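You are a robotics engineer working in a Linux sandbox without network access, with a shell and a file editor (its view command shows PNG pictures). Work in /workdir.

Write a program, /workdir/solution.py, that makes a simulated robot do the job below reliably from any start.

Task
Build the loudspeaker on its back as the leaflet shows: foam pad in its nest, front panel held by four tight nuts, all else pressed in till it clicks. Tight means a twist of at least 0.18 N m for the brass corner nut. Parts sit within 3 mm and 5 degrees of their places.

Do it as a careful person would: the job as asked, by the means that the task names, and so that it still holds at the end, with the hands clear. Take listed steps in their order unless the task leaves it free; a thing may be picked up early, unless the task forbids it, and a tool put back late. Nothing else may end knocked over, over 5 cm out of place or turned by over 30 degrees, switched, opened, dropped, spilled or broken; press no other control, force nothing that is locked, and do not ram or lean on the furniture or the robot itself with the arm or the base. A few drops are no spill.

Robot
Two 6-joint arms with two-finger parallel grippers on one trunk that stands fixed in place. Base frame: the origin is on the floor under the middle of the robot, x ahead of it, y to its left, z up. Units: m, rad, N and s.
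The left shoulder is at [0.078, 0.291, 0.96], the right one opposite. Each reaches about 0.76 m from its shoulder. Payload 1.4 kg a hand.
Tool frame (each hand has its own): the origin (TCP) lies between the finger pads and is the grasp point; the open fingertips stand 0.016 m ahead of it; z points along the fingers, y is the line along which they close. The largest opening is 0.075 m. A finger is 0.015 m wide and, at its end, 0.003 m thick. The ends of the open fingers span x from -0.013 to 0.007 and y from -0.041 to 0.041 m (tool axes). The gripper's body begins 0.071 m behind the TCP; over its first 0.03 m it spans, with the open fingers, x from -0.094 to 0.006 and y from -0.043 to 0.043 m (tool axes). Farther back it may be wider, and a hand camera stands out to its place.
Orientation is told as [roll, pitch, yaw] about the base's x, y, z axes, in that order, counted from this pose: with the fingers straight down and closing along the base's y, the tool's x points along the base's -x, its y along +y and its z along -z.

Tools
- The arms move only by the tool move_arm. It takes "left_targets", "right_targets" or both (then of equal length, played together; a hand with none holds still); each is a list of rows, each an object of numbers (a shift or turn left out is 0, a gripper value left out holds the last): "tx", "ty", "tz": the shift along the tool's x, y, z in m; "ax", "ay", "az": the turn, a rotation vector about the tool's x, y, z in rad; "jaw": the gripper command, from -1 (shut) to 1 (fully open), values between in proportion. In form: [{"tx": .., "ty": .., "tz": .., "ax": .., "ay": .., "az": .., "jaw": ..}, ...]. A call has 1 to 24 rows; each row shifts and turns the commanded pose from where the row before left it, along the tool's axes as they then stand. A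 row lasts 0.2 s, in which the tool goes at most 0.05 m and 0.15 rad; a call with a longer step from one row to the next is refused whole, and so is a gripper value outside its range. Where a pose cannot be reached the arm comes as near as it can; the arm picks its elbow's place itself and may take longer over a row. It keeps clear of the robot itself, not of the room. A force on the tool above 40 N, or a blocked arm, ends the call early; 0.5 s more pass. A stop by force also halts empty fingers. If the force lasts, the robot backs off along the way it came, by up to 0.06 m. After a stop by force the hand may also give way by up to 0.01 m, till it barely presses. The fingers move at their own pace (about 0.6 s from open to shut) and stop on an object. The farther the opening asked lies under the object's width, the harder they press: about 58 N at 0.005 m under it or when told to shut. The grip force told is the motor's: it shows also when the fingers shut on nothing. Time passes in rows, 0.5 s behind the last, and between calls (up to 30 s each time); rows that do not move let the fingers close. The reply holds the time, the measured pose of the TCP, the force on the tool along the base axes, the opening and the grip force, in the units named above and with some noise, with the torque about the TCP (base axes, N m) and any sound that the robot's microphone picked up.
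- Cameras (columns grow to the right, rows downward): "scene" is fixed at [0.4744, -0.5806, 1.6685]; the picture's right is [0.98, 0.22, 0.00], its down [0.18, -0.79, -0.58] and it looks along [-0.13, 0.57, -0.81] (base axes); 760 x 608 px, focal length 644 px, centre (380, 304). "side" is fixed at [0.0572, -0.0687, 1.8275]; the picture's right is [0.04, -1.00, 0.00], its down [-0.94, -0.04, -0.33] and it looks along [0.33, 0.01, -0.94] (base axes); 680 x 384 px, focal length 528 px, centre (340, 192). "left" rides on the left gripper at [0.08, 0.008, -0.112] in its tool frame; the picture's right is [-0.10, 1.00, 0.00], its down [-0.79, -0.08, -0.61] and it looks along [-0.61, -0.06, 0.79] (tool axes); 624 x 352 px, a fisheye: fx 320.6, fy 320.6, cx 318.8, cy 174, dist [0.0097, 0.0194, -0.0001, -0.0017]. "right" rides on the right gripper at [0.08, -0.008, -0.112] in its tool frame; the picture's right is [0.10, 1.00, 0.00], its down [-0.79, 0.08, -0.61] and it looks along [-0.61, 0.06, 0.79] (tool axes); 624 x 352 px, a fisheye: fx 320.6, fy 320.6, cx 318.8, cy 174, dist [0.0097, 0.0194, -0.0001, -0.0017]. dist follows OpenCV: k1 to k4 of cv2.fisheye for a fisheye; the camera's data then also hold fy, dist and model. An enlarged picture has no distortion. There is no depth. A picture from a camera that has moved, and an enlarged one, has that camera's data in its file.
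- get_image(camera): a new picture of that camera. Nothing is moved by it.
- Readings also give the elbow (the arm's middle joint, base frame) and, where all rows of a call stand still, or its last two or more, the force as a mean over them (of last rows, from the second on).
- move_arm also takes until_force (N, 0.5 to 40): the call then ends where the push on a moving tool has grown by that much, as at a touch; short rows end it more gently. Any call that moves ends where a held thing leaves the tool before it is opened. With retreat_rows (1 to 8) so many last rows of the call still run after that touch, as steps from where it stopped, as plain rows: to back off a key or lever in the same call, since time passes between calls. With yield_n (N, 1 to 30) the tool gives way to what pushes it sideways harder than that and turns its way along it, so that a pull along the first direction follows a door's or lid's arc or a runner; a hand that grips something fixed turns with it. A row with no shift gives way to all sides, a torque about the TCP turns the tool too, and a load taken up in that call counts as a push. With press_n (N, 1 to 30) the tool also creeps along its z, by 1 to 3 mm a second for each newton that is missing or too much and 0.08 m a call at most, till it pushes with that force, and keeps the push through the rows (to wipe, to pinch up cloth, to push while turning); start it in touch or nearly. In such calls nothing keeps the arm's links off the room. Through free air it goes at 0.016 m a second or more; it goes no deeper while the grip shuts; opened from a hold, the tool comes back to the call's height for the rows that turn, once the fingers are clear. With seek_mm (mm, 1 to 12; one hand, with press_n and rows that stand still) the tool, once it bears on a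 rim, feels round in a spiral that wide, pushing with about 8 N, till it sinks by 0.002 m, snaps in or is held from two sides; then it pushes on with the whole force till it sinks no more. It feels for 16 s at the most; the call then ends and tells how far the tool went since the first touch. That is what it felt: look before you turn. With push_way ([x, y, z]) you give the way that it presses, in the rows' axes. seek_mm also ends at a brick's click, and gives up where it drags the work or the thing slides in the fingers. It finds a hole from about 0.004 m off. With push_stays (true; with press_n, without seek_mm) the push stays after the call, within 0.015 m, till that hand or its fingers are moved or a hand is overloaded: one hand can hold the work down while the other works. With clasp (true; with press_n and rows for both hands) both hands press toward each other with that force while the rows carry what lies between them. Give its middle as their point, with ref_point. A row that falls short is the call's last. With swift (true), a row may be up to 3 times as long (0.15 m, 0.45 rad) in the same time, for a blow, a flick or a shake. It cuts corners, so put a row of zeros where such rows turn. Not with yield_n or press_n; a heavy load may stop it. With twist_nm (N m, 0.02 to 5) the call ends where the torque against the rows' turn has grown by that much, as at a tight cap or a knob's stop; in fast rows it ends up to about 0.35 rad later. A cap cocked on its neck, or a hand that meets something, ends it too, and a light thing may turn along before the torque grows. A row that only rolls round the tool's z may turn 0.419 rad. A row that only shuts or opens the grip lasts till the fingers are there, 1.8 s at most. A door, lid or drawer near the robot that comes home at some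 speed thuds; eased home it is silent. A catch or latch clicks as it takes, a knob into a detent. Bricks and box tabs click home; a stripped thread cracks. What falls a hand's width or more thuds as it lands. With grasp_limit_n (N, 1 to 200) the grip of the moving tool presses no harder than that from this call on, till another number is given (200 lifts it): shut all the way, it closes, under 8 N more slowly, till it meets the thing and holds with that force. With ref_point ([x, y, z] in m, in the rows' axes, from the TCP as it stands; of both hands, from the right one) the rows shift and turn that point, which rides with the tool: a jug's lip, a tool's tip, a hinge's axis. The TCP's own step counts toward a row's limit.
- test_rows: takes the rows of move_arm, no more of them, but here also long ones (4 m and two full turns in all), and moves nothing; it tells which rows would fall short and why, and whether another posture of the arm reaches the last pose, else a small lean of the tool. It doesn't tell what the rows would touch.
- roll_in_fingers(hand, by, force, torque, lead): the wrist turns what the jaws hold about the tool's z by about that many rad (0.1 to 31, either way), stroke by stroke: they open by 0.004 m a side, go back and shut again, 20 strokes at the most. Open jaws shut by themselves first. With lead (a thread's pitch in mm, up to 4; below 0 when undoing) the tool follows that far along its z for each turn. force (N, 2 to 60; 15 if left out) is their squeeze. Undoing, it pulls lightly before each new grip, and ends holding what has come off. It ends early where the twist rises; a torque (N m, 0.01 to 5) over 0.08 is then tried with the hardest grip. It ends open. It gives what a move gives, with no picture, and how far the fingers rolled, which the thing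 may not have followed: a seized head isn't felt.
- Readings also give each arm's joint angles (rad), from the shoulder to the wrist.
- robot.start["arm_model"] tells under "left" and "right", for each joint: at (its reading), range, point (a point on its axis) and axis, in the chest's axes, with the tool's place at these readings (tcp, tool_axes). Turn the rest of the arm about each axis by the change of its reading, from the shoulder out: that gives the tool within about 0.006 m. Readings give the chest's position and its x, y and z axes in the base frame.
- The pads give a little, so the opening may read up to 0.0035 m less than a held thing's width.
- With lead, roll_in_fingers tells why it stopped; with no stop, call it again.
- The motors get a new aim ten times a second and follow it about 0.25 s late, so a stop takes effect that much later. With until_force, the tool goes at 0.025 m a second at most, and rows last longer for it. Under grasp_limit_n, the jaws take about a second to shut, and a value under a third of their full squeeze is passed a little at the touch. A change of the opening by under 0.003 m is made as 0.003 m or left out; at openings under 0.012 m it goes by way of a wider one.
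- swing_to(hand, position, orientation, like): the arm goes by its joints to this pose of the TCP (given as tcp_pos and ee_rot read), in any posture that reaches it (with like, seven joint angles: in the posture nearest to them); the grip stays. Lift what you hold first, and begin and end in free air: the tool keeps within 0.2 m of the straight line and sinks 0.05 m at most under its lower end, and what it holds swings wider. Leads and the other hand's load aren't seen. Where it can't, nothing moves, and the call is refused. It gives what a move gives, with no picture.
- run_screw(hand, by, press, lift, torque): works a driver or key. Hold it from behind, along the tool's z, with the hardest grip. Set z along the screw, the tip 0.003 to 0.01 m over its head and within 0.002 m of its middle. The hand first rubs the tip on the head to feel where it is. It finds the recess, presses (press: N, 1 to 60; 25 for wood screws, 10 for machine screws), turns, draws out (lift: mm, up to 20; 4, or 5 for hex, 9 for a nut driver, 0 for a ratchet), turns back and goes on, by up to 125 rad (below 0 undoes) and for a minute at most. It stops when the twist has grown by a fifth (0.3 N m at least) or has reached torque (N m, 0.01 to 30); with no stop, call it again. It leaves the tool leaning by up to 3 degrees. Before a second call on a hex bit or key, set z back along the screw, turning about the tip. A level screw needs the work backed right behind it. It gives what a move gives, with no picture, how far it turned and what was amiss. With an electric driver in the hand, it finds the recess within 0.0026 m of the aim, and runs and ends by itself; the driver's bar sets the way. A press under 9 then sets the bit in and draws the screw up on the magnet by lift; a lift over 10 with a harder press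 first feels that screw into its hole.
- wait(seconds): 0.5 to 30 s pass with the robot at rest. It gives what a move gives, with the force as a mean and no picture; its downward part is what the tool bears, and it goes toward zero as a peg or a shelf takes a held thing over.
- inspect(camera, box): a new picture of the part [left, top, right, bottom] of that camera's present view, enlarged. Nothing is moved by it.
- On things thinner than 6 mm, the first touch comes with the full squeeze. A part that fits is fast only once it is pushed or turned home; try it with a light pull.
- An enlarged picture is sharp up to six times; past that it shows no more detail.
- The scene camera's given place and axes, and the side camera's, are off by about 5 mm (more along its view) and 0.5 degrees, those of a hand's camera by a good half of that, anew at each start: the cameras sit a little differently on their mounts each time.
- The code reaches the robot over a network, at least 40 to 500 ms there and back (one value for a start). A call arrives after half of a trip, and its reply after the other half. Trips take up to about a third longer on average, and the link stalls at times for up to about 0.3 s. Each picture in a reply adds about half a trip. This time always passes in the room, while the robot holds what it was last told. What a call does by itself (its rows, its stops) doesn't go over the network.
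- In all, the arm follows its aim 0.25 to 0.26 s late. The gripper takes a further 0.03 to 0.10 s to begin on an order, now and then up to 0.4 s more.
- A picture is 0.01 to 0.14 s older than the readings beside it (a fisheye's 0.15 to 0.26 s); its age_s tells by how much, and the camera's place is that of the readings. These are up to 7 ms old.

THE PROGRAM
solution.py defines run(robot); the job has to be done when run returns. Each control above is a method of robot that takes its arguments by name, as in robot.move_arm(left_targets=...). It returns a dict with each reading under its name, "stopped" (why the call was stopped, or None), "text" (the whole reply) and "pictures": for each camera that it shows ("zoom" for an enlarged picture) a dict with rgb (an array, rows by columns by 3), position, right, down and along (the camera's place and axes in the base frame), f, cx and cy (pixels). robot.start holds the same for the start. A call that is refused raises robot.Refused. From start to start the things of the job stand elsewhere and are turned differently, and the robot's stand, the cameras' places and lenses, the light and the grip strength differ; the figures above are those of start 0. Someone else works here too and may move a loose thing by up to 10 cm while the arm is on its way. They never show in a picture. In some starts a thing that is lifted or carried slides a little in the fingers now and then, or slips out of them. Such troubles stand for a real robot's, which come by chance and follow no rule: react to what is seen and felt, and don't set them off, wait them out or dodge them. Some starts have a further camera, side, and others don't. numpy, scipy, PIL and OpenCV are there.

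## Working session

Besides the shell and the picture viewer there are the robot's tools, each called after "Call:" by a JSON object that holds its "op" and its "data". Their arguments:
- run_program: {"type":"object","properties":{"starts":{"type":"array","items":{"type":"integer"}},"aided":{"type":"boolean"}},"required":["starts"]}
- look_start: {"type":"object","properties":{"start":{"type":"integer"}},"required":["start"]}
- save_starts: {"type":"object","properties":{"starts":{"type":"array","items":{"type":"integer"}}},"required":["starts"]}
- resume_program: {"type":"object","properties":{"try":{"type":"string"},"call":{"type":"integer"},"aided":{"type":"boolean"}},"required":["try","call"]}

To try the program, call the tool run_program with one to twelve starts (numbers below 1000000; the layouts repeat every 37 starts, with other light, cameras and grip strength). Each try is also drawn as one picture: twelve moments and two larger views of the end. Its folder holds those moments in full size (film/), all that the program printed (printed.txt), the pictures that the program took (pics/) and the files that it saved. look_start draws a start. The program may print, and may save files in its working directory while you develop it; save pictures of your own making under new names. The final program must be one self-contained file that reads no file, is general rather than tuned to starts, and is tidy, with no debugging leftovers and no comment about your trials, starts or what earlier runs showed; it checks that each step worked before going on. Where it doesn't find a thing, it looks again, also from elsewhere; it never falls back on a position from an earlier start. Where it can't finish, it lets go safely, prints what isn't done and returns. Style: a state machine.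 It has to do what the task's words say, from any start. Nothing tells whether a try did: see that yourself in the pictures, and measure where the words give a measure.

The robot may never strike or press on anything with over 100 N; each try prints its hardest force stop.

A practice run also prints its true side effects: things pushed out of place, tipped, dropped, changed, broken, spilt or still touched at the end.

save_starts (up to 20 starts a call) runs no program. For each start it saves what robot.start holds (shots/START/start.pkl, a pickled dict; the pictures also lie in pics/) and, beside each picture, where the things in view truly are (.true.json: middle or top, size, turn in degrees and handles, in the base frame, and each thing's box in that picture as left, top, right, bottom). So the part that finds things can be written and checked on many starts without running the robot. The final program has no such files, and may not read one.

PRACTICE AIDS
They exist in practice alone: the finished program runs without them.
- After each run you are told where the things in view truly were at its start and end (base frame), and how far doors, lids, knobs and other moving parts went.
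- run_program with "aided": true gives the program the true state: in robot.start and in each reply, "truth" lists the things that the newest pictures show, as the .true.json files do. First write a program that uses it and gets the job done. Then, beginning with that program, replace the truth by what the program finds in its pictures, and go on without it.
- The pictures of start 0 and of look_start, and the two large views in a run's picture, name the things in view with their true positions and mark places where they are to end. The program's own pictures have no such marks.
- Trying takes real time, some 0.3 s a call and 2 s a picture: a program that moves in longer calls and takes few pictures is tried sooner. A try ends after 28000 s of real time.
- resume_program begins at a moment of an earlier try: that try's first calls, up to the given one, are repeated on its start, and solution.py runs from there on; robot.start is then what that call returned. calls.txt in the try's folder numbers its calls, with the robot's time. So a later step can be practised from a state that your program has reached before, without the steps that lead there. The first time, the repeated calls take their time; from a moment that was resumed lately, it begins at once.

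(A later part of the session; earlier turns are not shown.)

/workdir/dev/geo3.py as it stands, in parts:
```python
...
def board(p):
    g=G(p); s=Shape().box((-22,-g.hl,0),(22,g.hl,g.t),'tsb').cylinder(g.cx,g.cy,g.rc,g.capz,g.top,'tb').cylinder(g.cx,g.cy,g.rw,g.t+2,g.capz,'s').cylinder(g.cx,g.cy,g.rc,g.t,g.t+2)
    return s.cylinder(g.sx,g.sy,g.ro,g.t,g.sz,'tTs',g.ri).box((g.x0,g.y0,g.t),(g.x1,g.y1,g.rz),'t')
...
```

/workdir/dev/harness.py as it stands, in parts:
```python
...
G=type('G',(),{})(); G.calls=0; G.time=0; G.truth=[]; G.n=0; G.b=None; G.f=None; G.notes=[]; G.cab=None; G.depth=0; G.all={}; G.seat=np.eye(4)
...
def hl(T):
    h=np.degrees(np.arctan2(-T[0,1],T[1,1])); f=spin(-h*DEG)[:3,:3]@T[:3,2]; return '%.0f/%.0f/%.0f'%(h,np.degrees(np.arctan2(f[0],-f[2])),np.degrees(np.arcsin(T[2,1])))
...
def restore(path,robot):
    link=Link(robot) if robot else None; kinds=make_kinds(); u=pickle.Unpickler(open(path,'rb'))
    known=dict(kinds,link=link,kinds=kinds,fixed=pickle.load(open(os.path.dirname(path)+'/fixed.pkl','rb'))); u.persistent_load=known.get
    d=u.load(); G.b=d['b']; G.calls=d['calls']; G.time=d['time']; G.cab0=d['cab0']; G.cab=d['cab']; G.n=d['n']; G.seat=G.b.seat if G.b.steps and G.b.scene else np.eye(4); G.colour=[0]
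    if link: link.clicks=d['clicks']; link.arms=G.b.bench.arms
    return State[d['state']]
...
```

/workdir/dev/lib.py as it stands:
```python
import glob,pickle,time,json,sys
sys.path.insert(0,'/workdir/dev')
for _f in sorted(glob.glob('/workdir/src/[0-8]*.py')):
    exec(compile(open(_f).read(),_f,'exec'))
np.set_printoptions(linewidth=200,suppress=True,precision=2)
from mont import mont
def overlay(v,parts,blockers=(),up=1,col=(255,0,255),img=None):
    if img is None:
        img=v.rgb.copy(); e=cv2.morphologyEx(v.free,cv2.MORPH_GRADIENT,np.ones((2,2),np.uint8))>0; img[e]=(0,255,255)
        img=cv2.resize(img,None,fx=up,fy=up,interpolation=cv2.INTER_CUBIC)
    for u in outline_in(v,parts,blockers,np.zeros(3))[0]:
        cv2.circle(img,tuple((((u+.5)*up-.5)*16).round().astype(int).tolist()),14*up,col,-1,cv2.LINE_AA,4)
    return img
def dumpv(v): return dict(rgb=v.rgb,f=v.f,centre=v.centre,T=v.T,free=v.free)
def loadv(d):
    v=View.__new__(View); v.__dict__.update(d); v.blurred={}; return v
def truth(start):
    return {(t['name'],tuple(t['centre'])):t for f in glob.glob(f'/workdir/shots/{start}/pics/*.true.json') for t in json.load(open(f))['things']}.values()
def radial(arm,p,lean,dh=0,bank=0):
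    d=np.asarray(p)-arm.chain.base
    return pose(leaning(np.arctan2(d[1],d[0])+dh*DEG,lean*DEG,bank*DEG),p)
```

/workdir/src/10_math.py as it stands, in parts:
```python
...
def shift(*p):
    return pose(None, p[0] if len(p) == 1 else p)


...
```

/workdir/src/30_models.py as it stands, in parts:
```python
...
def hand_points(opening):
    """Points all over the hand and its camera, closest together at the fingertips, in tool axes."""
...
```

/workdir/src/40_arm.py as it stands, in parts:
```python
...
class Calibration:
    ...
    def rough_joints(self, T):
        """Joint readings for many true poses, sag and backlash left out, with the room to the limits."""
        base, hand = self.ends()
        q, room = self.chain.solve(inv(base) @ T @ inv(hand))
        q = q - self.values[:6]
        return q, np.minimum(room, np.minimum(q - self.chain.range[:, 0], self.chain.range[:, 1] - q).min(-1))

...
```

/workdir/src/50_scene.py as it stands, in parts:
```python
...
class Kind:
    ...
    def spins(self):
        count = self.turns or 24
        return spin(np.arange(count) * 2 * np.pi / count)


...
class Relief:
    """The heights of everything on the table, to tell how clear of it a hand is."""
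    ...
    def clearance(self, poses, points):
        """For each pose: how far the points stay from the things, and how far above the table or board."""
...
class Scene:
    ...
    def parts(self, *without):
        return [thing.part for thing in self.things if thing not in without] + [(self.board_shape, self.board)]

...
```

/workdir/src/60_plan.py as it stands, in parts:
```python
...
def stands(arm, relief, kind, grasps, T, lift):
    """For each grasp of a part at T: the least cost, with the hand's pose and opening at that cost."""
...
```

```bash
cd /workdir && cat src/50_scene.py
```

```text
# ---------------------------------------------------------------- what stands where, and how to hold it

Grasps = namedtuple("Grasps", "G width cost")
Press = namedtuple("Press", "point opening ahead")
PAD_POINTS = [(-1, 6), (-1, 10), (2, 12), (-4, 12)]
FINGERTIP = np.array([6.5, 0, 16]) * MM


def pinches(points, headings, leans, width, cost=0.0, lowest=-np.inf):
    """Tool poses that put a point of the pads on a point of the part; `lowest` bounds the fingertips from below."""
    rows = np.array([(*p, h, lean, *pad) for p in points for h in headings for lean in leans for pad in PAD_POINTS], float)
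    R = leaning(*(rows[:, 3:5].T * DEG))
    p = rows[:, :3] - np.einsum("nij,nj->ni", R[..., [0, 2]], rows[:, 5:])
    keep = (p[:, 2:] + R[:, 2, [0, 2]] @ np.array([(-6.5, 6.5), (14, 16)])).min(1) >= lowest
    return Grasps(pose(R, p * MM)[keep], np.full(keep.sum(), width * MM), cost + 0.06 * (rows[keep, 6] - 6))


def joined(*grasps):
    return Grasps(*(np.concatenate(column) for column in zip(*grasps)))


class Kind:
    """A sort of part. Lengths go in as mm.

    turns: it looks the same after 1/turns of a turn about its axis (0: after any turn)
    entry: how far above its seat it first meets it;  short: how far above its seat it is let go
    hover: from how much higher than its entry it is lined up
    lying: the tilt of its axis when it lies on its side
    press: a point of its top, and with what opening and how far ahead of that point the fingertips press it home
    """

    def __init__(self, name, shape, turns, grasps=None, entry=0.0, short=0.0, lying=0.0, weight=0.0, grip=200.0,
                 clicks=True, press=None, hover=12):
        self.name, self.shape, self.turns, self.grasps = name, shape, turns, grasps
        self.entry, self.short, self.hover, self.lying = entry * MM, short * MM, hover * MM, lying * DEG
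        self.weight, self.grip, self.clicks, self.soft = weight, grip, clicks, grip < 10
        self.press = press and Press(*(np.array(value) * MM for value in press))
        self.corners = shape.corners()
        self.middle = np.array([0, 0, self.corners[:, 2].max() / 2])
        self.overturn = pose(turn(X * np.pi), 2 * self.middle)
        self.reach = np.linalg.norm(self.corners[:, :2], axis=1).max()
        self.size = np.linalg.norm(self.corners - self.middle, axis=1).max()
        self.zoom = "close" if self.size < 0.04 else "normal" if self.size < 0.1 else "wide"
        self.skin = np.vstack([self.corners] + [grid(*np.linspace(a[:2], b[:2], 9).T, a[2:])
                                                for solid, a, b, _ in shape.solids if solid == "box"])

    def spins(self):
        count = self.turns or 24
        return spin(np.arange(count) * 2 * np.pi / count)


def make_kinds():
    leans, any_lean = range(-35, 56, 5), range(-135, 136, 5)

    def on_axis(heights, width, leans=leans, **options):
        return pinches([(0, 0, z) for z in heights], (0,), leans, width, **options)

    def by_ends(length):
        grasps = on_axis((0,), length, (0,), cost=3.0)
        return [grasps._replace(G=pose(turn(X * angle * DEG), Z * length / 2 * MM) @ grasps.G) for angle in (90, -90)]

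    web = np.degrees(np.arctan2(44, 73))
    panel = joined(
        pinches([(30, 0, 5)], (90, -90), leans, 46.5, lowest=-7),
        pinches([(-36, 56.5, 5), (-36, -56.5, 5)], (0, 180), leans, 27, 0.8, lowest=-7),
        pinches([(-94.5, 0, 5)], (90, -90), leans, 31, 3.0, lowest=-7),
        *(pinches([(13.6, 29.9 * j, 5)], (web * j + 90, web * j - 90), leans, 30, 0.4, lowest=-7) for j in (1, -1)))
    crossover = pinches([(0, 16, 21)], range(0, 360, 10), leans, 28, lowest=11)
    foam = pinches([(x, 0, 17) for x in (-12, 0, 12)], (0, 180), leans, 50, lowest=8)
    capacitor = joined(on_axis((10, 16, 21, 26), 16, any_lean), *by_ends(32))
    tube = joined(on_axis((10, 16), 24, any_lean), on_axis((34,), 30, any_lean), *by_ends(39))
    ring = pinches([(0, 46.5 * j, z) for j in (1, -1) for z in (6.5, 8)], (0,), leans, 9, lowest=2)
    return {kind.name: kind for kind in (
        Kind("cabinet", cabinet_shape(), 1),
        Kind("crossover", crossover_shape(), 1, crossover, entry=6, weight=0.8, press=((0, 9, 28), 0, 0)),
        Kind("capacitor", capacitor_shape(), 0, capacitor, entry=6.3, lying=90, press=((0, 0, 32), 0, 0)),
        Kind("foam", foam_shape(), 2, foam, entry=7, grip=6, clicks=False, press=((0, 0, 26), 25, 0)),
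        Kind("panel", panel_shape(), 1, panel, entry=STUD_TOP - RIM, weight=2.5, clicks=False, press=((25, 0, 9), 40, 0)),
        Kind("nut", nut_shape(), 0, on_axis((7, 9), 22.5, lowest=2), entry=STUD_TOP - FACE, short=6, weight=0.3, grip=30,
             clicks=False, hover=30),
        Kind("tube", tube_shape(), 0, tube, entry=30, short=12, lying=84.3, grip=30, press=((0, 0, 39), 21.5, 0)),
        Kind("tweeter", tweeter_shape(), 0, on_axis((21, 23), 44, lowest=17), entry=15, weight=1.0,
             press=((0, 0, 25), 32, 0)),
        Kind("woofer", woofer_shape(), 0, on_axis((51, 54), 22, lowest=45.5), entry=41.3, weight=4.5,
             press=((0, 0, 65), 0, 0)),
        Kind("ring", ring_shape(), 0, ring, entry=2, short=1, press=((0, 0, 9), 75, 21)))}


# The leaflet's steps in their order: a kind of part and its seat in the cabinet (mm).
LEAFLET = ([("crossover", (52, 0, FLOOR)), ("capacitor", (52, -19, 13.7)), ("foam", (-45, 0, FLOOR)), ("panel", (0, 0, RIM))]
           + [("nut", (*STUDS[i], FACE)) for i in (2, 0, 3, 1)] + [("tube", (37, y, 63)) for y in (-44, 44)]
           + [("tweeter", (70, 0, 78)), ("woofer", (-36, 0, 51.7)), ("ring", (-36, 0, 97.5))])


class Thing:
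    """A part on the table. `seated`: it has gone into the cabinet; `up`: the evidence that its top end is truly its top."""

    def __init__(self, kind, T, seated=False):
        self.kind, self.T, self.seated, self.up = kind, T, seated, 0.0
        self.failures = self.misses = 0

    @property
    def part(self):
        return self.kind.shape, self.T

    @property
    def middle(self):
        return moved(self.T, self.kind.middle)

    def update(self, T):
        """Takes a new pose; of those that look the same, the one nearest to the old."""
        if self.kind.name == "capacitor" and T[:3, 2] @ self.T[:3, 2] < 0:
            T = T @ self.kind.overturn
        if self.kind.turns:
            self.T = max(T @ self.kind.spins(), key=lambda same: same[:3, 0] @ self.T[:3, 0])
        else:
            self.T = pose(swing(self.T[:3, 2], T[:3, 2]) @ self.T[:3, :3], T[:3, 3])

    def flip(self):
        self.T, self.up = self.T @ self.kind.overturn, -self.up


class Relief:
    """The heights of everything on the table, to tell how clear of it a hand is."""
    ORIGIN, SIZE, MARGINS, UNIT, THINNEST = np.array([0, -0.7]), (850, 1400), (0, 2, 4, 7, 12, 18), 1e-4, 0.01

    def __init__(self, board, parts):
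        self.ground = np.full(self.SIZE, (board[2, 3] - BOARD_THICKNESS * MM) / self.UNIT, np.int16)
        self.stamp(self.ground, Shape().box((*BOARD_HALF, -10), (-BOARD_HALF[0], -BOARD_HALF[1], 0)), board)
        self.layers = [np.zeros(self.SIZE, np.int16)]
        for shape, T in parts:
            self.stamp(self.layers[0], shape, T)
        for inner, outer in zip(self.MARGINS, self.MARGINS[1:]):
            disc = cv2.getStructuringElement(cv2.MORPH_ELLIPSE, (2 * (outer - inner) + 1,) * 2)
            self.layers.append(cv2.dilate(self.layers[-1], disc))

    def cells(self, points):
        return np.clip(((points[..., :2] - self.ORIGIN) / MM + 0.5).astype(int), 0, np.array(self.SIZE) - 1)

    def stamp(self, heights, shape, T):
        for corners, holes in shape.hulls():
            corners = moved(T, corners)
            middle = corners.mean(0)
            corners += (corners - middle) * [1, 1, 0] * max(self.THINNEST / np.ptp(corners[:, :2], axis=0).max() - 1, 0)
            cells = self.cells(corners)
            low, high = cells.min(0), cells.max(0) + 1
            mask = np.zeros(high - low, np.uint8)
            cv2.fillConvexPoly(mask, cv2.convexHull((cells - low)[:, ::-1].astype(np.int32)), 1)
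            for x, y, r in holes if abs(T[2, 2]) > 0.99 else ():
                centre = self.cells(moved(T, [x, y, 0])) - low
                cv2.circle(mask, (int(centre[1]), int(centre[0])), int(r / MM), 0, -1)
            patch, top = heights[low[0]:high[0], low[1]:high[1]], corners[:, 2].max()
            if abs(T[2, 2]) < 0.998:
                faces, places = ConvexHull(corners).equations, (np.argwhere(mask) + low) * MM + self.ORIGIN
                faces = faces[faces[:, 2] > 0.6]
                top = (-(places @ faces[:, :2].T + faces[:, 3]) / faces[:, 2]).min(1, initial=top)
            patch[mask > 0] = np.maximum(patch[mask > 0], top / self.UNIT)

    def height(self, points, layer=0):
        i, j = np.moveaxis(self.cells(np.asarray(points)), -1, 0)
        return np.maximum(self.ground[i, j], self.layers[layer][i, j]) * self.UNIT

    def clearance(self, poses, points):
        """For each pose: how far the points stay from the things, and how far above the table or board."""
        result = np.zeros((2, len(poses)))
        for first in range(0, len(poses), 200):
            some = poses[first:first + 200]
            world = points @ np.swapaxes(some[:, :3, :3], 1, 2) + some[:, None, :3, 3]
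            index, z = self.cells(world) @ (self.SIZE[1], 1), world[..., 2]
            clear = np.max([np.minimum(z - layer.take(index) * self.UNIT, (margin + 0.5) * MM)
                            for margin, layer in zip(self.MARGINS, self.layers)], 0)
            result[:, first:first + 200] = clear.min(1), (z - self.ground.take(index) * self.UNIT).min(1)
        return result


class Scene:
    def __init__(self, kinds, board):
        self.kinds, self.board, self.board_shape = kinds, board, board_shape()
        self.cabinet = Thing(kinds["cabinet"], board, seated=True)
        self.panel = Thing(kinds["panel"], board @ shift(np.array(PANEL_REST) * MM))
        self.things = [self.cabinet, self.panel]
        self.trunk, self.leaflet = (trunk_shape(), np.eye(4)), (leaflet_shape(), board)

    def loose(self, name):
        return [thing for thing in self.things if thing.kind.name == name and not thing.seated]

    def add(self, thing):
        if thing.kind is self.panel.kind:
            self.panel = thing
        self.things.append(thing)

    def in_wood(self, points, kind):
        """Whether a nut seen at these points would be a peg or a rail of the board, which look much like it."""
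        inside = Relief(self.board, [(self.board_shape, self.board)]).height(points, 1) > np.asarray(points)[..., 2] + 0.002
        return inside & (kind.name == "nut")

    def under(self, point, kind):
        """The place on the ground under a point."""
        return np.r_[point[:2], self.ground(point, kind)]

    @property
    def assembly(self):
        return [thing for thing in self.things if thing.seated]

    def move_assembly(self, T):
        """Sets the cabinet, with all that is in it, level on the board at about T."""
        move = shift(T[0, 3], T[1, 3], self.board[2, 3]) @ spin(yaw_of(T)) @ np.linalg.inv(self.cabinet.T)
        for thing in self.assembly:
            thing.T = move @ thing.T

    def parts(self, *without):
        return [thing.part for thing in self.things if thing not in without] + [(self.board_shape, self.board)]

    def relief(self, *without):
        return Relief(self.board, self.parts(*without) + [self.trunk, self.leaflet])

    def ground(self, points, kind=None):
        """The height of the surface that a part would rest on at each point."""
        surfaces = [(self.board, BOARD_HALF, 0)]
        if kind is self.panel.kind:
            surfaces += [(self.board, BOARD_HALF, PANEL_REST[2]), (self.cabinet.T, (110, 70), RIM)]
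        elif kind is not self.cabinet.kind:
            surfaces += [(self.cabinet.T, (110, 70), FLOOR), (self.panel.T, (110, 70), FACE - RIM)]
            surfaces += [(thing.T, (27, 40), 6) for thing in self.assembly if thing.kind.name == "crossover"]
        height = np.full(np.shape(points)[:-1], self.board[2, 3] - BOARD_THICKNESS * MM)
        for T, half, top in surfaces:
            over = (np.abs(moved(inv(T), points)[..., :2]) < np.array(half) * MM).all(-1)
            height = np.where(over, np.maximum(height, T[2, 3] + top * MM), height)
        return height

    def dropped(self, kind, T, tilted=False):
        """The part lowered till it rests on the ground under its middle or, if tilted, under any corner."""
        corners = moved(T, kind.corners)
        return shift(0, 0, (self.ground(corners if tilted else moved(T, kind.middle), kind) - corners[:, 2]).max()) @ T
```

```bash
cd /workdir && cat src/30_models.py; sed -n 1,200p src/40_arm.py
```

```text
# ---------------------------------------------------------------- the things of the job (mm)

CORNERS = [(1, 1), (1, -1), (-1, -1), (-1, 1)]
BOARD_THICKNESS, FLOOR, RIM, FACE, STUD_TOP = 10.5, 10.0, 84.0, 93.0, 104.4
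STUDS = [(97 * i, 57 * j) for i, j in CORNERS]
HOLES = [(-36, 0, 43), (70, 0, 16.5), (37, 44, 12.4), (37, -44, 12.4)]
BOARD_HALF, PANEL_REST = (150, 380), (0, 178, 14)


def board_shape():
    """The work board with its pegs and the rails under the panel; the origin is on its top."""
    s = Shape().rect((-146.7, -377), (146.7, 377), 0)
    for y in (-215, -270):
        s.cylinder(-28, y, 7, 0, 16)
    for x, half in ((-82, 62), (16, 62), (102, 32)):
        s.box((x - 5, PANEL_REST[1] - half, 0), (x + 5, PANEL_REST[1] + half, PANEL_REST[2]))
    return s


def leaflet_shape():
    """What the hands keep off behind the board, where the leaflet leans back."""
    s = Shape().box((270, -900, 0), (600, 900, 95))
    for x in range(153, 260, 15):
        s.box((x, -900, 0), (600, 160, np.clip(1.9 * (x - 140), 95, 275)))
    return s.box((270, -900, 0), (600, 160, 275))


def trunk_shape():
    s = Shape().box((-50, -460, 845), (170, 460, 885))
    for y in (-300, 300):
        s.cylinder(60, y, 65, 885, 1050)
    return s


def cabinet_shape():
    s = Shape()
    s.rect((-109.8, -70), (109.8, 70), RIM).rect((-109.8, -70), (109.8, 70), 0).rect((-99.6, -59.6), (99.6, 59.6), RIM)
    s.box((-110, -70, 0), (110, 70, FLOOR)).circle(52, 16, FLOOR, 14.1).circle(52, -19, FLOOR, 7.6)
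    for i in (1, -1):
        s.box((-109.8, 59.6 * i, 0), (109.8, 70 * i, RIM)).box((99.6 * i, -70, 0), (109.8 * i, 70, RIM))
    for i, j in CORNERS:
        s.line((109.8 * i, 70 * j, 0), (109.8 * i, 70 * j, RIM)).box((90 * i, 50 * j, 0), (100 * i, 60 * j, RIM))
        s.cylinder(97 * i, 57 * j, 2.8, RIM, STUD_TOP, "s")
        for grown in (0, 4):
            x, y, z = 52 + (22.8 + grown) * i, (35.7 + grown) * j, FLOOR + 6
            s.line((x, y, z), (x, 24.7 * j, z)).line((x, y, z), (52 + 11.8 * i, y, z))
    return s


def stud_shape():
    """The end of a stud that stands out of the panel."""
    return Shape().cylinder(0, 0, 2.8, 0, STUD_TOP - FACE - 0.9, "s").circle(0, 0, STUD_TOP - FACE, 1.9)


def panel_shape():
    holes = HOLES + [(x, y, 3.5) for x, y in STUDS]
    s = Shape().box((-110, -70, 0), (110, 70, FACE - RIM), "t", holes)
    for x, y, r in holes:
        s.circle(x, y, FACE - RIM, r)
        if r > 10:
            s.circle(x, y, 0, r)
    return s


def crossover_shape():
    s = Shape().box((-22, -35, 0), (22, 35, 3.7), "tsb").box((-20, -31.6, 3.7), (-14.1, -2.1, 8.5), "t")
    s.cylinder(0, 16, 14.1, 26, 28, "tb").cylinder(0, 16, 13.5, 5.7, 26, "s").cylinder(0, 16, 14.1, 3.7, 5.7)
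    return s.cylinder(0, -19, 11, 3.7, 10, "tTs", 8.5)


def capacitor_shape():
    return Shape().cylinder(0, 0, 8, 1, 31, "s").cylinder(0, 0, 7, 0, 32, "tb").circle(0, 0, 32.25, 6.05)


def foam_shape():
    return Shape().box((-40.2, -25, 2), (40.2, 25, 24.2), "tsb").box((-37, -22, 0), (37, 22, 26))


def nut_shape():
    return Shape().cylinder(0, 0, 11.2, 0, 11, "tsbT", 3.3)


def tube_shape():
    s = Shape().cylinder(0, 0, 10.9, 0, 1.5, "bB", 9.4).cylinder(0, 0, 12.05, 1.5, 30, "s", 9.5)
    return s.cylinder(0, 0, 15, 30, 39, "tsbT", 9.5)


def tweeter_shape():
    s = Shape().cylinder(0, 0, 15, 0, 16, "sb").cylinder(0, 0, 22, 16, 24.2, "tsb")
    return s.circle(0, 0, 25.4, 11).cylinder(0, 0, 7, 24.2, 31)


def woofer_shape():
    s = Shape().cylinder(0, 0, 25.7, 0, 14, "sb").cylinder(0, 0, 28, 14, 30).cylinder(0, 0, 40, 34, 41)
    s.cylinder(0, 0, 50, 41.3, 44.3, "tbT", 41).circle(0, 0, 42, 34.4)
    return s.cylinder(0, 0, 11, 41.3, 55, "s").cylinder(0, 0, 7, 55, 64)


def ring_shape():
    return Shape().cylinder(0, 0, 51, 0, 9, "tbTB", 42)


# A finger's cut at several depths: tool z, x of its slanting edge, thickness.
FINGER = np.array([(16, -7.5, 3), (2, -17, 5), (-11, -28, 7), (-25, -43, 12.5), (-38, -57, 18), (-48, -76, 24),
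                   (-55, -97, 28), (-72, -97, 30)])


def finger_shape():
    """The outline of the open fingers as their own camera sees it, in tool axes."""
    outline = np.array([(-39.3, 39.4, -22.3), (-23, 37.8, -7), (-12.8, 37.5, 5.2), (-6.2, 37.5, 13.4), (6.5, 37.5, 16),
                        (6.5, 40.5, 16), (7, 42.6, 2.1), (7.5, 44.5, -11.1), (7.5, 50.2, -25.4), (7.5, 55.9, -38.6)])
    s = Shape()
    for points in (outline, outline * [1, -1, 1]):
            s.line(a, b)
    return s


def hand_hulls(opening, spare):
    """Convex pieces that hold the fingers and the gripper's body, in tool axes, grown by `spare` mm."""
    pieces = [[(x, side * (opening * 500 + y), z + spare * (z > 15)) for z, back, thick in pair
               for x in (back - spare, 7.5 + spare) for y in (-spare, thick + spare)]
              for side in (1, -1) for pair in zip(FINGER, FINGER[1:])]
    pieces.append([(x, y, z) for x in (-97, 10) for y in (-48, 48) for z in (-68 + spare, -100)])
    return [np.array(piece) * MM for piece in pieces]


def strip(corners, half):
    """Points no farther apart than a cabinet wall is thick, on a strip along corners (x, z) that reaches to y = +-half."""
    line = np.vstack([np.linspace(a, b, 1 + int(np.hypot(*np.subtract(a, b)) / 11), endpoint=False)
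                      for a, b in zip(corners, corners[1:])] + [corners[-1]])
    return [(x, y, z) for x, z in line for y in np.linspace(-half, half, 2 + half // 7)]


def hand_points(opening):
    """Points all over the hand and its camera, closest together at the fingertips, in tool axes."""
    points = []
    for z in (16, 12, 7, 1, -6, -14, -23, -34, -46, -55):
        back, thick = (np.interp(-z, -FINGER[:, 0], FINGER[:, k]) for k in (1, 2))
        xs = np.linspace(back, 7, 3 + int(-back / 15))
        ys = (0, thick) if thick < 12 else (0, thick / 2, thick)
        points += [(x, side * (opening * 500 + y), z) for x in xs for y in ys for side in (1, -1)]
    points += strip([(-96, -103), (-96, -69), (10, -69), (10, -103)], 45) + strip([(15, -118), (56, -118)], 14)
    points += strip([(66, -117), (91, -100), (110, -126), (86, -145)], 24)
    points += [p + (-44, 0, z) for p in 42 * around(8) for z in (-135, -175, -215)]
    return np.array(points) * MM


# ---------------------------------------------------------------- one arm

JOINTS = [0, 1, 3, 4, 5, 6]
SQUARE = np.array([0, 0, np.pi / 2, 0, np.pi / 2, 0])
STIFFNESS = np.array([80.0, 80, 80, 10, 10, 10])
LINK_MASS = np.array([1.3, 0.9, 0.45, 0.4, 0.7])
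MAX_OPENING = 0.075
# Calibration: joint zeros, sag, backlash, shift and tilt of the base, shift and tilt of the hand.
CAL_SPREAD = np.r_[[.02, .02, .02, .04, .05, .06], [1e-6, 1e-3, 3e-3, 6e-3, 8e-3, 1e-6], [1e-6] * 3, .012, 1e-6, 1e-6,
                   [7e-4] * 6, [.012] * 3, [.015] * 2, [.004] * 3, [.004] * 2]
CAL_USUAL = np.r_[[0] * 6, [0, 1e-3, 2e-3, 5e-3, 5e-3, 0], [0] * 3, .008, 0, 0,
                  [-2.2e-3, -1.3e-3, -2e-4, -4e-4, -1.5e-3, -1.2e-3], [0] * 10]


class Chain:
    """The kinematics of an arm as its readings tell them."""

    def __init__(self, start, side):
        model = start["arm_model"][side]
        chest = np.array(start["chest position"])
        self.range = np.array(model["range"])[JOINTS]
        self.zero = np.array(model["at"])[JOINTS]
        self.points = np.array(model["point"])[JOINTS] + chest
        self.axes = unit(np.array(model["axis"])[JOINTS])
        u, _, vt = np.linalg.svd(np.array(model["tool_axes"]).T)
        self.tool = pose(u @ vt, np.array(model["tcp"]) + chest)
        self.tool, self.points, self.axes = self.links(SQUARE)
        self.zero = SQUARE
        self.sense = np.sign((self.axes * [Z, Y, Y, Y, Z, X]).sum(1))
        self.base, self.shoulder, elbow, pitch = self.points[:4]
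        wrist = np.r_[self.points[4, :2], self.points[5, 2]]
        self.wrist_in_tool = moved(inv(self.tool), wrist)
        self.lengths = [np.linalg.norm(d) for d in (elbow - self.shoulder, pitch - elbow, wrist - pitch)]
        self.crook = np.arctan2(*(pitch - elbow)[[0, 2]])

    def links(self, q):
        """The tool's pose, and a point on each joint's axis with that axis."""
        R, p, points, axes = np.eye(3), np.zeros(3), np.empty((6, 3)), np.empty((6, 3))
        for i in range(6):
            points[i], axes[i] = R @ self.points[i] + p, R @ self.axes[i]
            R = R @ turn(self.axes[i] * (q[i] - self.zero[i]))
            p = points[i] - R @ self.points[i]
        return pose(R, p) @ self.tool, points, axes

    def jacobian(self, q):
        T, points, axes = self.links(q)
        return T, np.vstack([np.cross(axes, T[:3, 3] - points).T, axes.T])

    def solve(self, T):
        """Joint angles for many poses at once, and how far they stay inside the arm's limits (rad)."""
        upper, fore, neck = self.lengths
        w = T[..., :3, :3] @ self.wrist_in_tool + T[..., :3, 3] - self.base
        a1 = np.arctan2(w[..., 1], w[..., 0])
        M = turn(np.multiply.outer(-a1, Z)) @ T[..., :3, :3] @ self.tool[:3, :3].T
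        pitch = np.arctan2(-M[..., 2, 0], M[..., 0, 0])
        r = np.hypot(w[..., 0], w[..., 1]) - (self.shoulder - self.base)[0] - neck * np.cos(pitch)
        h = w[..., 2] - (self.shoulder - self.base)[2] + neck * np.sin(pitch)
        c = (r * r + h * h - upper ** 2 - fore ** 2) / (2 * upper * fore)
        bend = np.arccos(np.clip(c, -1, 1))
        a2 = np.arctan2(r, h) - np.arctan2(fore * np.sin(bend), upper + fore * np.cos(bend))
        a3 = bend - self.crook
        q = SQUARE + self.sense * np.stack([a1, a2, a3, wrap(pitch - a2 - a3), np.arcsin(np.clip(M[..., 1, 0], -1, 1)),
                                            np.arctan2(-M[..., 1, 2], M[..., 1, 1])], -1)
        room = np.minimum(q - self.range[:, 0], self.range[:, 1] - q)
        room[..., 2] = np.minimum(room[..., 2], (bend - 0.3) / 4 - np.maximum(c - 1, 0))
        room[..., 4] -= 0.25
        return q, room.min(-1)

    def exact(self, T):
        q = self.solve(T)[0]
        C, J = self.jacobian(q)
        return q + np.linalg.solve(J.T @ J + 1e-6 * np.eye(6), J.T @ gap(C, T))

    def weight(self, q, load):
        """The torque that the arm's own weight and a load (N) put on each joint."""
        T, p, axes = self.links(q)
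        middles = np.array([(p[1] + p[2]) / 2, (p[2] + p[3]) / 2, p[4], p[5], moved(T, [-0.044, 0, -0.09]), T[:3, 3]])
        weights = np.r_[9.81 * LINK_MASS, load]
        levers = np.array([weights[max(i - 1, 0):] @ (middles[max(i - 1, 0):] - p[i]) for i in range(6)])
        return levers[:, 0] * axes[:, 1] - levers[:, 1] * axes[:, 0]


class Calibration:
    """Where the hand truly is at given joint readings, learnt from what its camera sees."""

    def __init__(self, chain):
        self.chain, self.values, self.seen = chain, CAL_USUAL.copy(), []
        self.cov, self.load = np.diag(CAL_SPREAD ** 2), 0.0

    def terms(self, q, slack):
        torque = self.chain.weight(q, self.load)
        return np.hstack([np.eye(6), np.diag(torque), np.diag(np.tanh(torque / 0.03)), np.diag(slack)])

    def ends(self):
        v = self.values
        R = turn(np.r_[v[27:29], 0])
        base = pose(R, v[24:27] + self.chain.shoulder - R @ self.chain.shoulder)
        return base, pose(turn(np.r_[v[32:34], 0]), v[29:32])

    def true(self, q, slack):
        base, hand = self.ends()
        return base @ self.chain.links(q + self.terms(q, slack) @ self.values[:24])[0] @ hand

    def rough_joints(self, T):
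        """Joint readings for many true poses, sag and backlash left out, with the room to the limits."""
        base, hand = self.ends()
        q, room = self.chain.solve(inv(base) @ T @ inv(hand))
        q = q - self.values[:6]
        return q, np.minimum(room, np.minimum(q - self.chain.range[:, 0], self.chain.range[:, 1] - q).min(-1))

    def joints(self, T, slack):
        base, hand = self.ends()
        true = q = self.chain.exact(inv(base) @ T @ inv(hand))
        for _ in range(2):
            q = true - self.terms(q, slack) @ self.values[:24]
        return q

    def slopes(self, q, slack):
        T, J = self.chain.jacobian(q + self.values[:6])
        lever = T[:3, 3] - self.chain.shoulder
        return np.c_[J @ self.terms(q, slack), np.eye(6)[:, :3], np.r_[np.cross(X, lever), X], np.r_[np.cross(Y, lever), Y],
                     np.r_[T[:3, :3], np.zeros((3, 3))], np.r_[np.zeros((3, 2)), T[:3, :2]]]

    def doubt(self, q, slack):
        """Covariance of the hand's true pose."""
        A = self.slopes(q, slack)
        return A @ self.cov @ A.T + np.diag([5e-4] * 3 + [2e-3] * 3) ** 2

    def learn(self, q, slack, T, cov):
        self.seen.append((q, slack, T, np.linalg.inv(cov + np.diag([3e-4] * 3 + [1.2e-3] * 3) ** 2)))
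        for rounds in range(4):
            H = np.diag(CAL_SPREAD ** -2.0)
            g = H @ (CAL_USUAL - self.values)
            for q, slack, T, W in self.seen:
                A, e = self.slopes(q, slack), gap(self.true(q, slack), T)
                W = W / (1 + (e @ W @ e / 25 if rounds else 0))
                H, g = H + A.T @ W @ A, g + A.T @ W @ e
            self.cov = np.linalg.inv(H)
            self.values = self.values + self.cov @ g


class Link:
    """Calls the robot's controls and counts the clicks that its microphone picks up."""

    def __init__(self, robot):
        self.robot, self.start, self.clicks, self.arms = robot, robot.start, 0, []

    def __call__(self, control, **arguments):
        try:
            reply = getattr(self.robot, control)(**arguments)
        except self.robot.Refused as refusal:
            raise Stopped(str(refusal)) from None
        self.clicks += any(line.startswith("heard") and ("snap" in line or "click" in line)
                           for line in reply["text"].splitlines())
        return reply


# A moving joint trails its command by its sag plus or minus its play (rad); both are learnt on the way.
USUAL_SAG = np.array([0, -3.5, -3, 0, 0, 0]) * 1e-3
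USUAL_PLAY = np.array([7.5, 25, 14, 16, 12.5, 13]) * 1e-3
WRIST_LAG, BREAKAWAY = np.array([0, 0, 0, 0.45, 0.45, 0.45]), 0.04
LIFT, FINE_JOINTS = 1, [1, 3, 4, 5]
STILL = np.zeros(6)
ZOOMS = {"wide": 210, "normal": 160, "close": 100}


def jaw(opening):
    return float(np.clip(2 * opening / MAX_OPENING - 1, -1, 1))


class Arm:
    """Moves one arm by its joints, allowing for their friction, and takes pictures with its camera."""

    def __init__(self, link, side):
        self.link, self.side, self.sign = link, side, 1 if side == "left" else -1
        link.arms.append(self)
        self.chain = Chain(link.start, side)
        self.calibration = Calibration(self.chain)
        self.q = None
        self.read(link.start)
        self.aim, self.way, self.adrift = self.q.copy(), STILL, True
        self.sag, self.play_width = USUAL_SAG.copy(), USUAL_PLAY.copy()
        picture = link.start["pictures"][side]
        self.camera = inv(self.reading) @ View(picture).T
        self.lens = picture["f"], picture["cx"], picture["cy"], np.array(picture["rgb"].shape[1::-1])
        self.grip_frame, self.finger_doubt, self.barred = np.eye(4), 6.0, []
        self.held, self.H = None, None

    def read(self, reply):
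        side = self.side
        self.reading = pose(Rotation.from_euler("xyz", reply[f"{side}_ee_rot"]).as_matrix() @ FINGERS_DOWN,
                            reply[f"{side}_tcp_pos"])
        before, self.q = self.q, self.chain.exact(self.reading)
        if before is not None:
            pulled = self.aim - self.q - self.lead(STILL)
            self.way = np.where((np.abs(self.q - before) > 0.002) | (np.abs(pulled) > 0.7 * self.play_width),
                                np.sign(pulled), self.way)
        self.force, self.torque = np.array(reply[f"{side}_force"]), np.array(reply[f"{side}_ft_torque"])
```

View /workdir/runs/043_start15/my001_crossover.jpg

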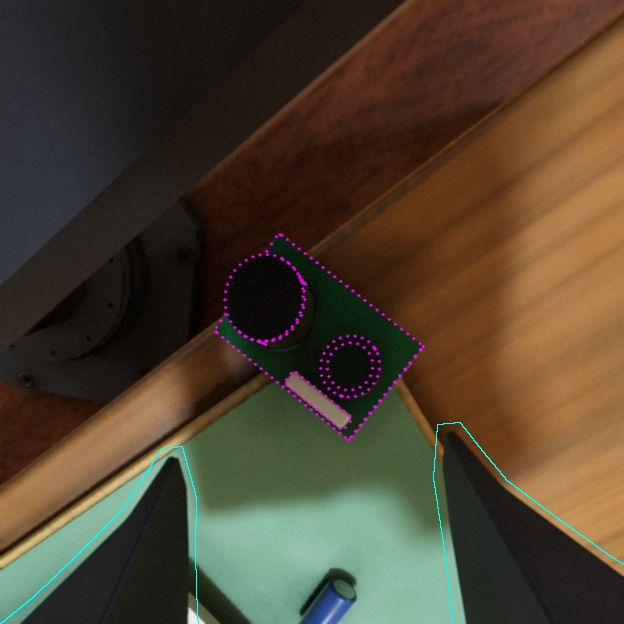

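```bash
cd /workdir && sed -n 200,460p src/40_arm.py
```

```text
        self.force, self.torque = np.array(reply[f"{side}_force"]), np.array(reply[f"{side}_ft_torque"])
        self.opening = reply[f"{side}_gripper_width"]

    @property
    def T(self):
        """Where the hand truly is."""
        return self.calibration.true(self.q, self.way) @ self.grip_frame

    @property
    def eye(self):
        """The camera's place in the hand's axes."""
        return (inv(self.grip_frame) @ self.camera)[:3, 3]

    def hulls(self):
        """Boxes round the arm's links."""
        joints = np.vstack([self.chain.links(self.q)[1][1:], moved(self.T, [self.eye, -0.04 * (X + Z)])])
        cube = 0.05 * grid((-1, 1), (-1, 1), (-1, 1))
        return [np.vstack([a + cube, b + cube]) for a, b in zip(joints, joints[1:])]

    def joints(self, T, way=STILL):
        return self.calibration.joints(T @ inv(self.grip_frame), way)

    def rates(self, point):
        """How a point of the hand (tool axes) shifts and turns with each joint."""
        T, J = self.chain.jacobian(self.q)
        return np.vstack([J[:3] + np.cross(J[3:].T, T[:3, :3] @ point).T, J[3:]])

    def bearing(self, force, point=np.zeros(3)):
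        """How far the commands must lead the joints for the hand to push with this force at this point."""
        return self.rates(point)[:3].T @ force / STIFFNESS

    def lead(self, way):
        return self.sag + way * self.play_width + self.bearing(self.calibration.load * Z)

    def rows(self, aims, pace):
        """Rows for move_arm along straight lines in joint space, each with the aim that it ends at."""
        rows = []
        for last, aim in zip([self.aim] + aims, aims):
            count, size = 1, np.inf
            while size > pace:
                path = np.linspace(last, aim, count + 1)
                poses = np.array([self.chain.links(q)[0] for q in path])
                steps = inv(poses[:-1]) @ poses[1:]
                shifts, turns = steps[:, :3, 3], rotvec(steps[:, :3, :3])
                size = max(np.linalg.norm(shifts, axis=1).max() / 0.048, np.linalg.norm(turns, axis=1).max() / 0.145,
                           np.abs(aim - last).max() / count / 0.17)
                count = max(count + 1, int(count * size / pace))
            rows += [(q, dict(zip(("tx", "ty", "tz", "ax", "ay", "az"), values)))
                     for q, values in zip(path[1:], np.c_[shifts, turns].tolist())]
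        return rows

    def send(self, rows, **options):
        """Plays the rows. A stop sets the commands of both arms back to where they are; a pose out of reach does not."""
        for first in range(0, len(rows), 24):
            batch = rows[first:first + 24]
            reply = self.link("move_arm", **{f"{self.side}_targets": [row for _, row in batch]}, **options)
            self.aim = batch[-1][0]
            self.read(reply)
            if reply["stopped"]:
                for arm in self.link.arms:
                    arm.read(reply)
                    arm.aim, arm.adrift = arm.q + arm.lead(STILL), True
                raise Stopped(reply["stopped"])
            if "out of reach" in reply["text"]:
                self.aim, self.adrift = self.q + self.lead(STILL), True
                self.anchor()
                raise OutOfReach("a pose is out of the arm's reach")

    def play(self, aims, rest=0, pace=1.0, opening=None, **options):
        """Commands the joints through the aims, then rests; the fingers set out for the opening at once."""
        rows = self.rows(list(aims) + [aims[-1]] * rest, pace)
        if opening is not None:
            rows[0][1]["jaw"] = jaw(opening)
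        self.send(rows, **options)

    def anchor(self):
        """Sets the command anew after a stop, in free air."""
        self.aim = np.clip(self.aim, *(self.chain.range + (0.02, -0.02)).T)
        T = self.chain.links(self.aim)[0]
        angles = Rotation.from_matrix(T[:3, :3] @ FINGERS_DOWN).as_euler("xyz")
        self.read(self.link("swing_to", hand=self.side, position=T[:3, 3].tolist(), orientation=angles.tolist(),
                            like=np.insert(self.aim, 2, 0).tolist()))
        self.adrift = False

    def follow(self, path, rest=2, pace=1.0, free=True, **options):
        """Takes the joints along a path, each command leading its joint by what friction holds back."""
        aims, way, run = [], STILL, STILL
        for last, q in zip([self.q] + list(path), path):
            step = q - last
            now = np.where(np.abs(step) > 0.0008, np.sign(step), way)
            run, way = np.abs(step) + run * (now == way), now
            if not aims:
                aims.append(last + self.lead(0.8 * way))
            aims.append(q + self.lead(way))
        self.play(aims, rest, pace, **options)
        if free and rest >= 2 and not self.adrift:
            miss = np.where(run > 0.012, np.clip(path[-1] - self.q, -0.015, 0.015), 0)
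            self.sag = self.sag + 0.25 * miss + 0.05 * (USUAL_SAG - self.sag)
            self.play_width = np.clip(self.play_width + 0.12 * way * miss, 0.5 * USUAL_PLAY, 2 * USUAL_PLAY)
            if np.abs(self.sag - USUAL_SAG).max() > 0.015:
                self.sag, self.adrift = USUAL_SAG.copy(), True

    def arrive(self, T):
        """Takes the hand slowly down to T, and makes sure that nothing has held it up."""
        self.glide(T, pace=0.3)
        miss = gap(self.T, T)
        if np.linalg.norm(miss[:3]) > 0.009 or np.linalg.norm(miss[3:]) > 0.07:
            raise OutOfReach("something is in the hand's way")

    def glide(self, T, **options):
        """Takes the hand to T on a straight line."""
        far = gap(self.T, T)
        count = int(max(np.linalg.norm(far[:3]) / 0.016, np.linalg.norm(far[3:]) / 0.08)) + 1
        way = np.sign(self.joints(T) - self.q)
        self.follow([self.joints(P, way) for P in blend(self.T, T, np.arange(1, count + 1) / count)], **options)

    def sweep(self, poses, push=0.0):
        """Aims that take the hand briskly through the poses, pushing down with so many newtons."""
        path = np.array([self.joints(T) for T in poses])
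        speeds = np.gradient(path, axis=0)
        ways = np.tanh(speeds / np.abs(speeds).max() / 0.015)
        speeds[[0, -1]] *= [[0.5], [0]]
        return [q + self.lead(way) + WRIST_LAG * speed + self.bearing(-Z * push) for q, way, speed in zip(path, ways, speeds)]

    def lifted(self, q, height):
        """The joints with the hand higher: straight up as far as the arm reaches, then by the shoulder alone."""
        T, heights = self.chain.links(q)[0], np.linspace(height, 0, 9)
        straight = heights[np.argmax(np.r_[self.chain.solve(shift(np.outer(heights[:-1], Z)) @ T)[1] > 0.02, True])]
        q = self.chain.exact(shift(0, 0, straight) @ T) if straight else q.copy()
        q[LIFT] += (height - straight) / self.chain.jacobian(q)[1][2, LIFT]
        return q

    def rise(self, height):
        self.follow([self.lifted(self.q, height * part) for part in (0.25, 0.5, 0.75, 1)], pace=0.5)
        if self.adrift:
            self.anchor()

    def fine_step(self, point, move, angle):
        """The turns of the shoulder's lift and the wrist that shift a point of the hand and turn it about the upright."""
        rates, step = self.rates(point), np.zeros(6)
        if angle is None:
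            step[FINE_JOINTS[:3]] = np.linalg.solve(rates[:3, FINE_JOINTS[:3]], move)
        else:
            step[FINE_JOINTS] = np.linalg.solve(rates[[0, 1, 2, 5]][:, FINE_JOINTS], np.r_[move, angle])
        return step, np.abs(step) * (np.linalg.norm(rates[:3], axis=0) + 0.1 * np.abs(rates[5]))

    def trim(self, point, goal, within, R=None, above=(0, 0), tries=6):
        """Brings a point of the hand (tool axes) to the goal and, if R is given, the hand to that heading.

        The point may stay within the heights `above` the goal, on the arc along which the shoulder will lower it.
        """
        extra, last = STILL, STILL
        for _ in range(tries):
            angle = None if R is None else rotvec(R @ self.T[:3, :3].T)[2]
            step, effect = self.fine_step(point, goal - moved(self.T, point), angle)
            rate = self.rates(point)[2, LIFT]
            height = -step[LIFT] * rate
            level = above[0] - 2 * within < height < above[1] + 2 * within
            step[LIFT], effect[LIFT] = 0 if level else (np.mean(above) - height) / rate, 0 if level else np.inf
            if np.linalg.norm(effect) < within:
                return
            step *= effect > 0.5 * within
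            extra = np.where(step * last > 0, extra + 0.7 * step, 0)
            aim = self.q + step + extra + self.lead(np.sign(step))
            self.play([(aim + self.q + self.lead(np.sign(step) * 0.5)) / 2, aim], rest=2)
            last = step

    def touch_down(self, q, point):
        """Lifts the hand, and lowers it till it bears lightly on what a point of it meets at about the joint angles q.

        The wrist takes a run-up, always from the same side, so that it stops at the same distance from its command.
        """
        lift, wrist = np.eye(6)[LIFT], np.eye(6)[3] + np.eye(6)[4]
        down = lift / abs(self.rates(point)[2, LIFT])
        high, ready = q - 0.011 * down + self.lead(-lift), q + self.lead(lift + wrist)
        firm = ready + lift * (q + BREAKAWAY - ready)
        self.play([high] * 2 + [high - wrist * (0.025 + self.play_width)] * 2 + [high] + [high + wrist * self.play_width] * 3
                  + [ready - 0.008 * down, ready, firm], rest=2)

    def lower(self, point, depth):
        """Lowers the hand by the shoulder alone, which leaves the wrist at rest."""
        step = np.zeros(6)
        step[LIFT] = -depth / self.rates(point)[2, LIFT]
        self.follow([self.q + step], pace=0.1, free=False)

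    def rub(self, point, move, angle, force, drag):
        """Slides a point of the hand sideways against a drag (N), while it bears down with a light force."""
        step = self.fine_step(point, move, angle)[0]
        step[LIFT] = 0
        way = np.sign(step)
        way[LIFT] = -np.sign(self.rates(point)[2, LIFT])
        base, pull = self.q + self.lead(way) + self.bearing(-Z * force, point), self.bearing(drag * unit(move), point)
        self.play([base + pull / 2 - 0.3 * np.sign(step) * self.play_width, base + pull + step / 2, base + pull + step], rest=1)

    def haul(self, T, way, force):
        """Moves toward T against a friction of about this force along `way`; returns a better guess of that friction."""
        aim = self.joints(T) + self.bearing(force * way)
        self.play([aim + self.lead(np.sign(aim - self.q))], rest=1, pace=0.2)
        give = way @ self.rates(np.zeros(3))[:3] @ self.bearing(way)
        return np.clip(force + 0.7 * (T - self.T)[:3, 3] @ way / give, 0, 18)

    def push(self, point, force):
        """Pushes straight down at a point of the hand."""
        ahead = self.bearing(-Z * force, point)
        aim = self.q + ahead + self.lead(np.sign(ahead) * (np.abs(ahead) > 0.004))
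        self.play([(self.aim + aim) / 2, aim], rest=1)

    def relax(self):
        self.play([self.q + self.lead(STILL)], rest=1, pace=0.3)

    def set_opening(self, opening, **options):
        self.play([self.aim], opening=opening, **options)

    def look(self, zoom="normal", at=None):
        """A picture from the hand's camera, centred on a point if one is given."""
        f, cx, cy, size = self.lens
        hand, middle = self.calibration.true(self.q, self.way), np.array([cx, cy])
        if at is not None:
            c = moved(inv(hand @ self.camera), at)
            middle = middle + f * unit(c[:2]) * np.arctan2(np.linalg.norm(c[:2]), c[2])
        half = np.array([ZOOMS[zoom], 60])
        middle = np.clip(middle, half, size - half)
        box = np.r_[middle - half, middle + half].round().astype(int).tolist()
        view = View(self.link("inspect", camera=self.side, box=box)["pictures"]["zoom"])
        view.in_hand = inv(self.reading) @ view.T
        view.T = hand @ view.in_hand
        view.cover([moved(self.T, hull) for hull in hand_hulls(self.opening, self.finger_doubt)])
        return view

    def learn_from(self, view, landmarks):
        """Corrects the calibration, and the view's pose, by things whose places are known."""
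        hand = self.calibration.true(self.q, self.way)
        twists = np.linalg.cholesky(self.calibration.doubt(self.q, self.way))
        found = fit_hard([view], landmarks, hand[:3, 3], twists)
        view.blurred.clear()
        if found.score < 0.6 or found.count < 50:
            return False
        self.calibration.learn(self.q, self.way, inv(found.move) @ hand, np.linalg.inv(found.information + np.eye(6)))
        view.T = inv(found.move) @ view.T
        return True

    def find_fingers(self, views):
        """Learns where the fingers are from views that show them open."""
        views = [copy(view) for view in views]
        for view in views:
            view.T, view.free, view.blurred = view.in_hand, np.ones_like(view.free), {}
        found = fit_hard(views, [(finger_shape(), np.eye(4))], np.zeros(3), spreads(np.eye(3) * 0.004, np.eye(3) * 0.003))
        if found.score > 0.5:
            self.grip_frame, self.finger_doubt = found.move, 1.5
        return found.score > 0.5
```

```bash
cd /workdir/dev && export OMP_NUM_THREADS=1 OPENBLAS_NUM_THREADS=1 && cat > t9.py <<'E'
from harness import *
restore(sys.argv[1],None)
b=G.b; S=b.scene; th=b.thing; kind=th.kind
print(kind.name,th.middle, S.trunk[1][:3,3], S.board[:3,3])
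relief=S.relief()
for arm in b.bench.arms:
    poses=(th.T@kind.spins()[None]@kind.grasps.G[:,None]).reshape(-1,4,4)
    width=np.repeat(kind.grasps.width,len(kind.spins()))
    ok=(poses[:,2,2]<-.45)&(np.abs(poses[:,2,1])<.4)
    room=np.minimum(*(arm.calibration.rough_joints(shift(0,0,up)@poses)[1] for up in (0,PICK_LIFT)))
    ok2=ok&(room>.04)
    print(arm.side,len(poses),ok.sum(),ok2.sum())
    if not ok2.any(): continue
    P=poses[ok2]; pts=hand_points(width[ok2].min()+.011)
    res={}
    for nm,r in dict(all=relief,own=Relief(S.board,[th.part]),trunk=Relief(S.board,[S.trunk]),rest=Relief(S.board,S.parts(th))).items():
        c,a=r.clearance(P,pts); res[nm]=c; print('  ',nm,(c>.0018).sum(),(a>.0015).sum(),((c>.0018)&(a>.0015)).sum())
    for i in np.argsort(-res['all'])[:8]: print('    ',hl(P[i]),*['%s %.1f'%(k,v[i]*1000) for k,v in res.items()],'room %.2f'%room[ok2][i], 'above %.1f'%(a[i]*1000))
    c=stands(arm,relief,kind,kind.grasps,th.T,PICK_LIFT)[0]; print('  finite',np.isfinite(c).sum(),c.min())
E
python3 t9.py ../runs/043_start15/ck0056.pkl; ls ../runs/043_start4/*.pkl | head -30; grep -n "PLAN cap" ../runs/043_start4/log.txt | head -3
```

```text
crossover [0.22 0.36 0.78] [ 0.01  0.01 -0.  ] [ 0.37 -0.    0.77]
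left 2229 2155 684
   all 0 591 0
   own 193 591 170
   trunk 0 591 0
   rest 684 591 591
     27/-15/-11 all -103.9 own 0.5 trunk -103.9 rest 18.5 room 0.46 above 13.6
     37/-17/-14 all -104.6 own 0.5 trunk -104.6 rest 18.5 room 0.46 above 12.1
     47/-20/-17 all -110.2 own 0.5 trunk -110.2 rest 18.5 room 0.46 above 10.8
     18/-13/-7 all -112.4 own 2.5 trunk -112.4 rest 18.5 room 0.47 above 15.2
     37/-17/-14 all -114.3 own 0.5 trunk -114.3 rest 18.5 room 0.47 above 11.1
     27/-15/-11 all -114.8 own 2.3 trunk -114.8 rest 18.5 room 0.47 above 12.5
     27/-15/-11 all -118.6 own 2.5 trunk -118.6 rest 18.5 room 0.47 above 8.7
     27/-15/-11 all -119.7 own 0.5 trunk -119.7 rest 18.5 room 0.47 above 15.1
  finite 0 inf
right 2229 2155 36
   all 0 28 0
   own 0 28 0
   trunk 0 28 0
   rest 36 28 28
     121/45/-20 all -196.8 own -18.4 trunk -196.8 rest 1.8 room 0.06 above 7.1
     121/45/-20 all -197.2 own -14.6 trunk -197.2 rest 5.1 room 0.06 above 10.4
     111/49/-22 all -204.9 own -14.7 trunk -204.9 rest 4.5 room 0.12 above 9.8
     111/44/-22 all -207.1 own -18.3 trunk -207.1 rest 12.5 room 0.08 above 6.6
     111/49/-22 all -208.2 own -18.4 trunk -208.2 rest 2.5 room 0.12 above 6.5
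     111/44/-22 all -211.9 own -14.6 trunk -211.9 rest 14.3 room 0.08 above 9.9
     100/53/-23 all -216.9 own -14.6 trunk -216.9 rest 7.5 room 0.15 above 9.5
     100/53/-23 all -220.2 own -18.3 trunk -220.2 rest 7.5 room 0.15 above 6.1
  finite 0 inf
../runs/043_start4/ck0000.pkl
../runs/043_start4/ck0052.pkl
../runs/043_start4/ck0054.pkl
../runs/043_start4/ck0063.pkl
../runs/043_start4/ck0089.pkl
../runs/043_start4/ck0094.pkl
../runs/043_start4/ck0096.pkl
../runs/043_start4/ck0098.pkl
../runs/043_start4/ck0100.pkl
../runs/043_start4/ck0102.pkl
../runs/043_start4/ck0104.pkl
../runs/043_start4/ck0106.pkl
../runs/043_start4/ck0108.pkl
../runs/043_start4/ck0110.pkl
../runs/043_start4/ck0112.pkl
../runs/043_start4/ck0114.pkl
../runs/043_start4/ck0116.pkl
../runs/043_start4/ck0118.pkl
../runs/043_start4/ck0120.pkl
../runs/043_start4/ck0122.pkl
../runs/043_start4/fixed.pkl
../runs/043_start4/stock0052.pkl
../runs/043_start4/v001.pkl
../runs/043_start4/v002.pkl
../runs/043_start4/v003.pkl
../runs/043_start4/v004.pkl
../runs/043_start4/v005.pkl
../runs/043_start4/v006.pkl
../runs/043_start4/v007.pkl
../runs/043_start4/v008.pkl
66:PLAN capacitor c94 t185 u60 r457
71:PLAN capacitor c96 t193 u65 r469
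76:PLAN capacitor c98 t201 u71 r480
```

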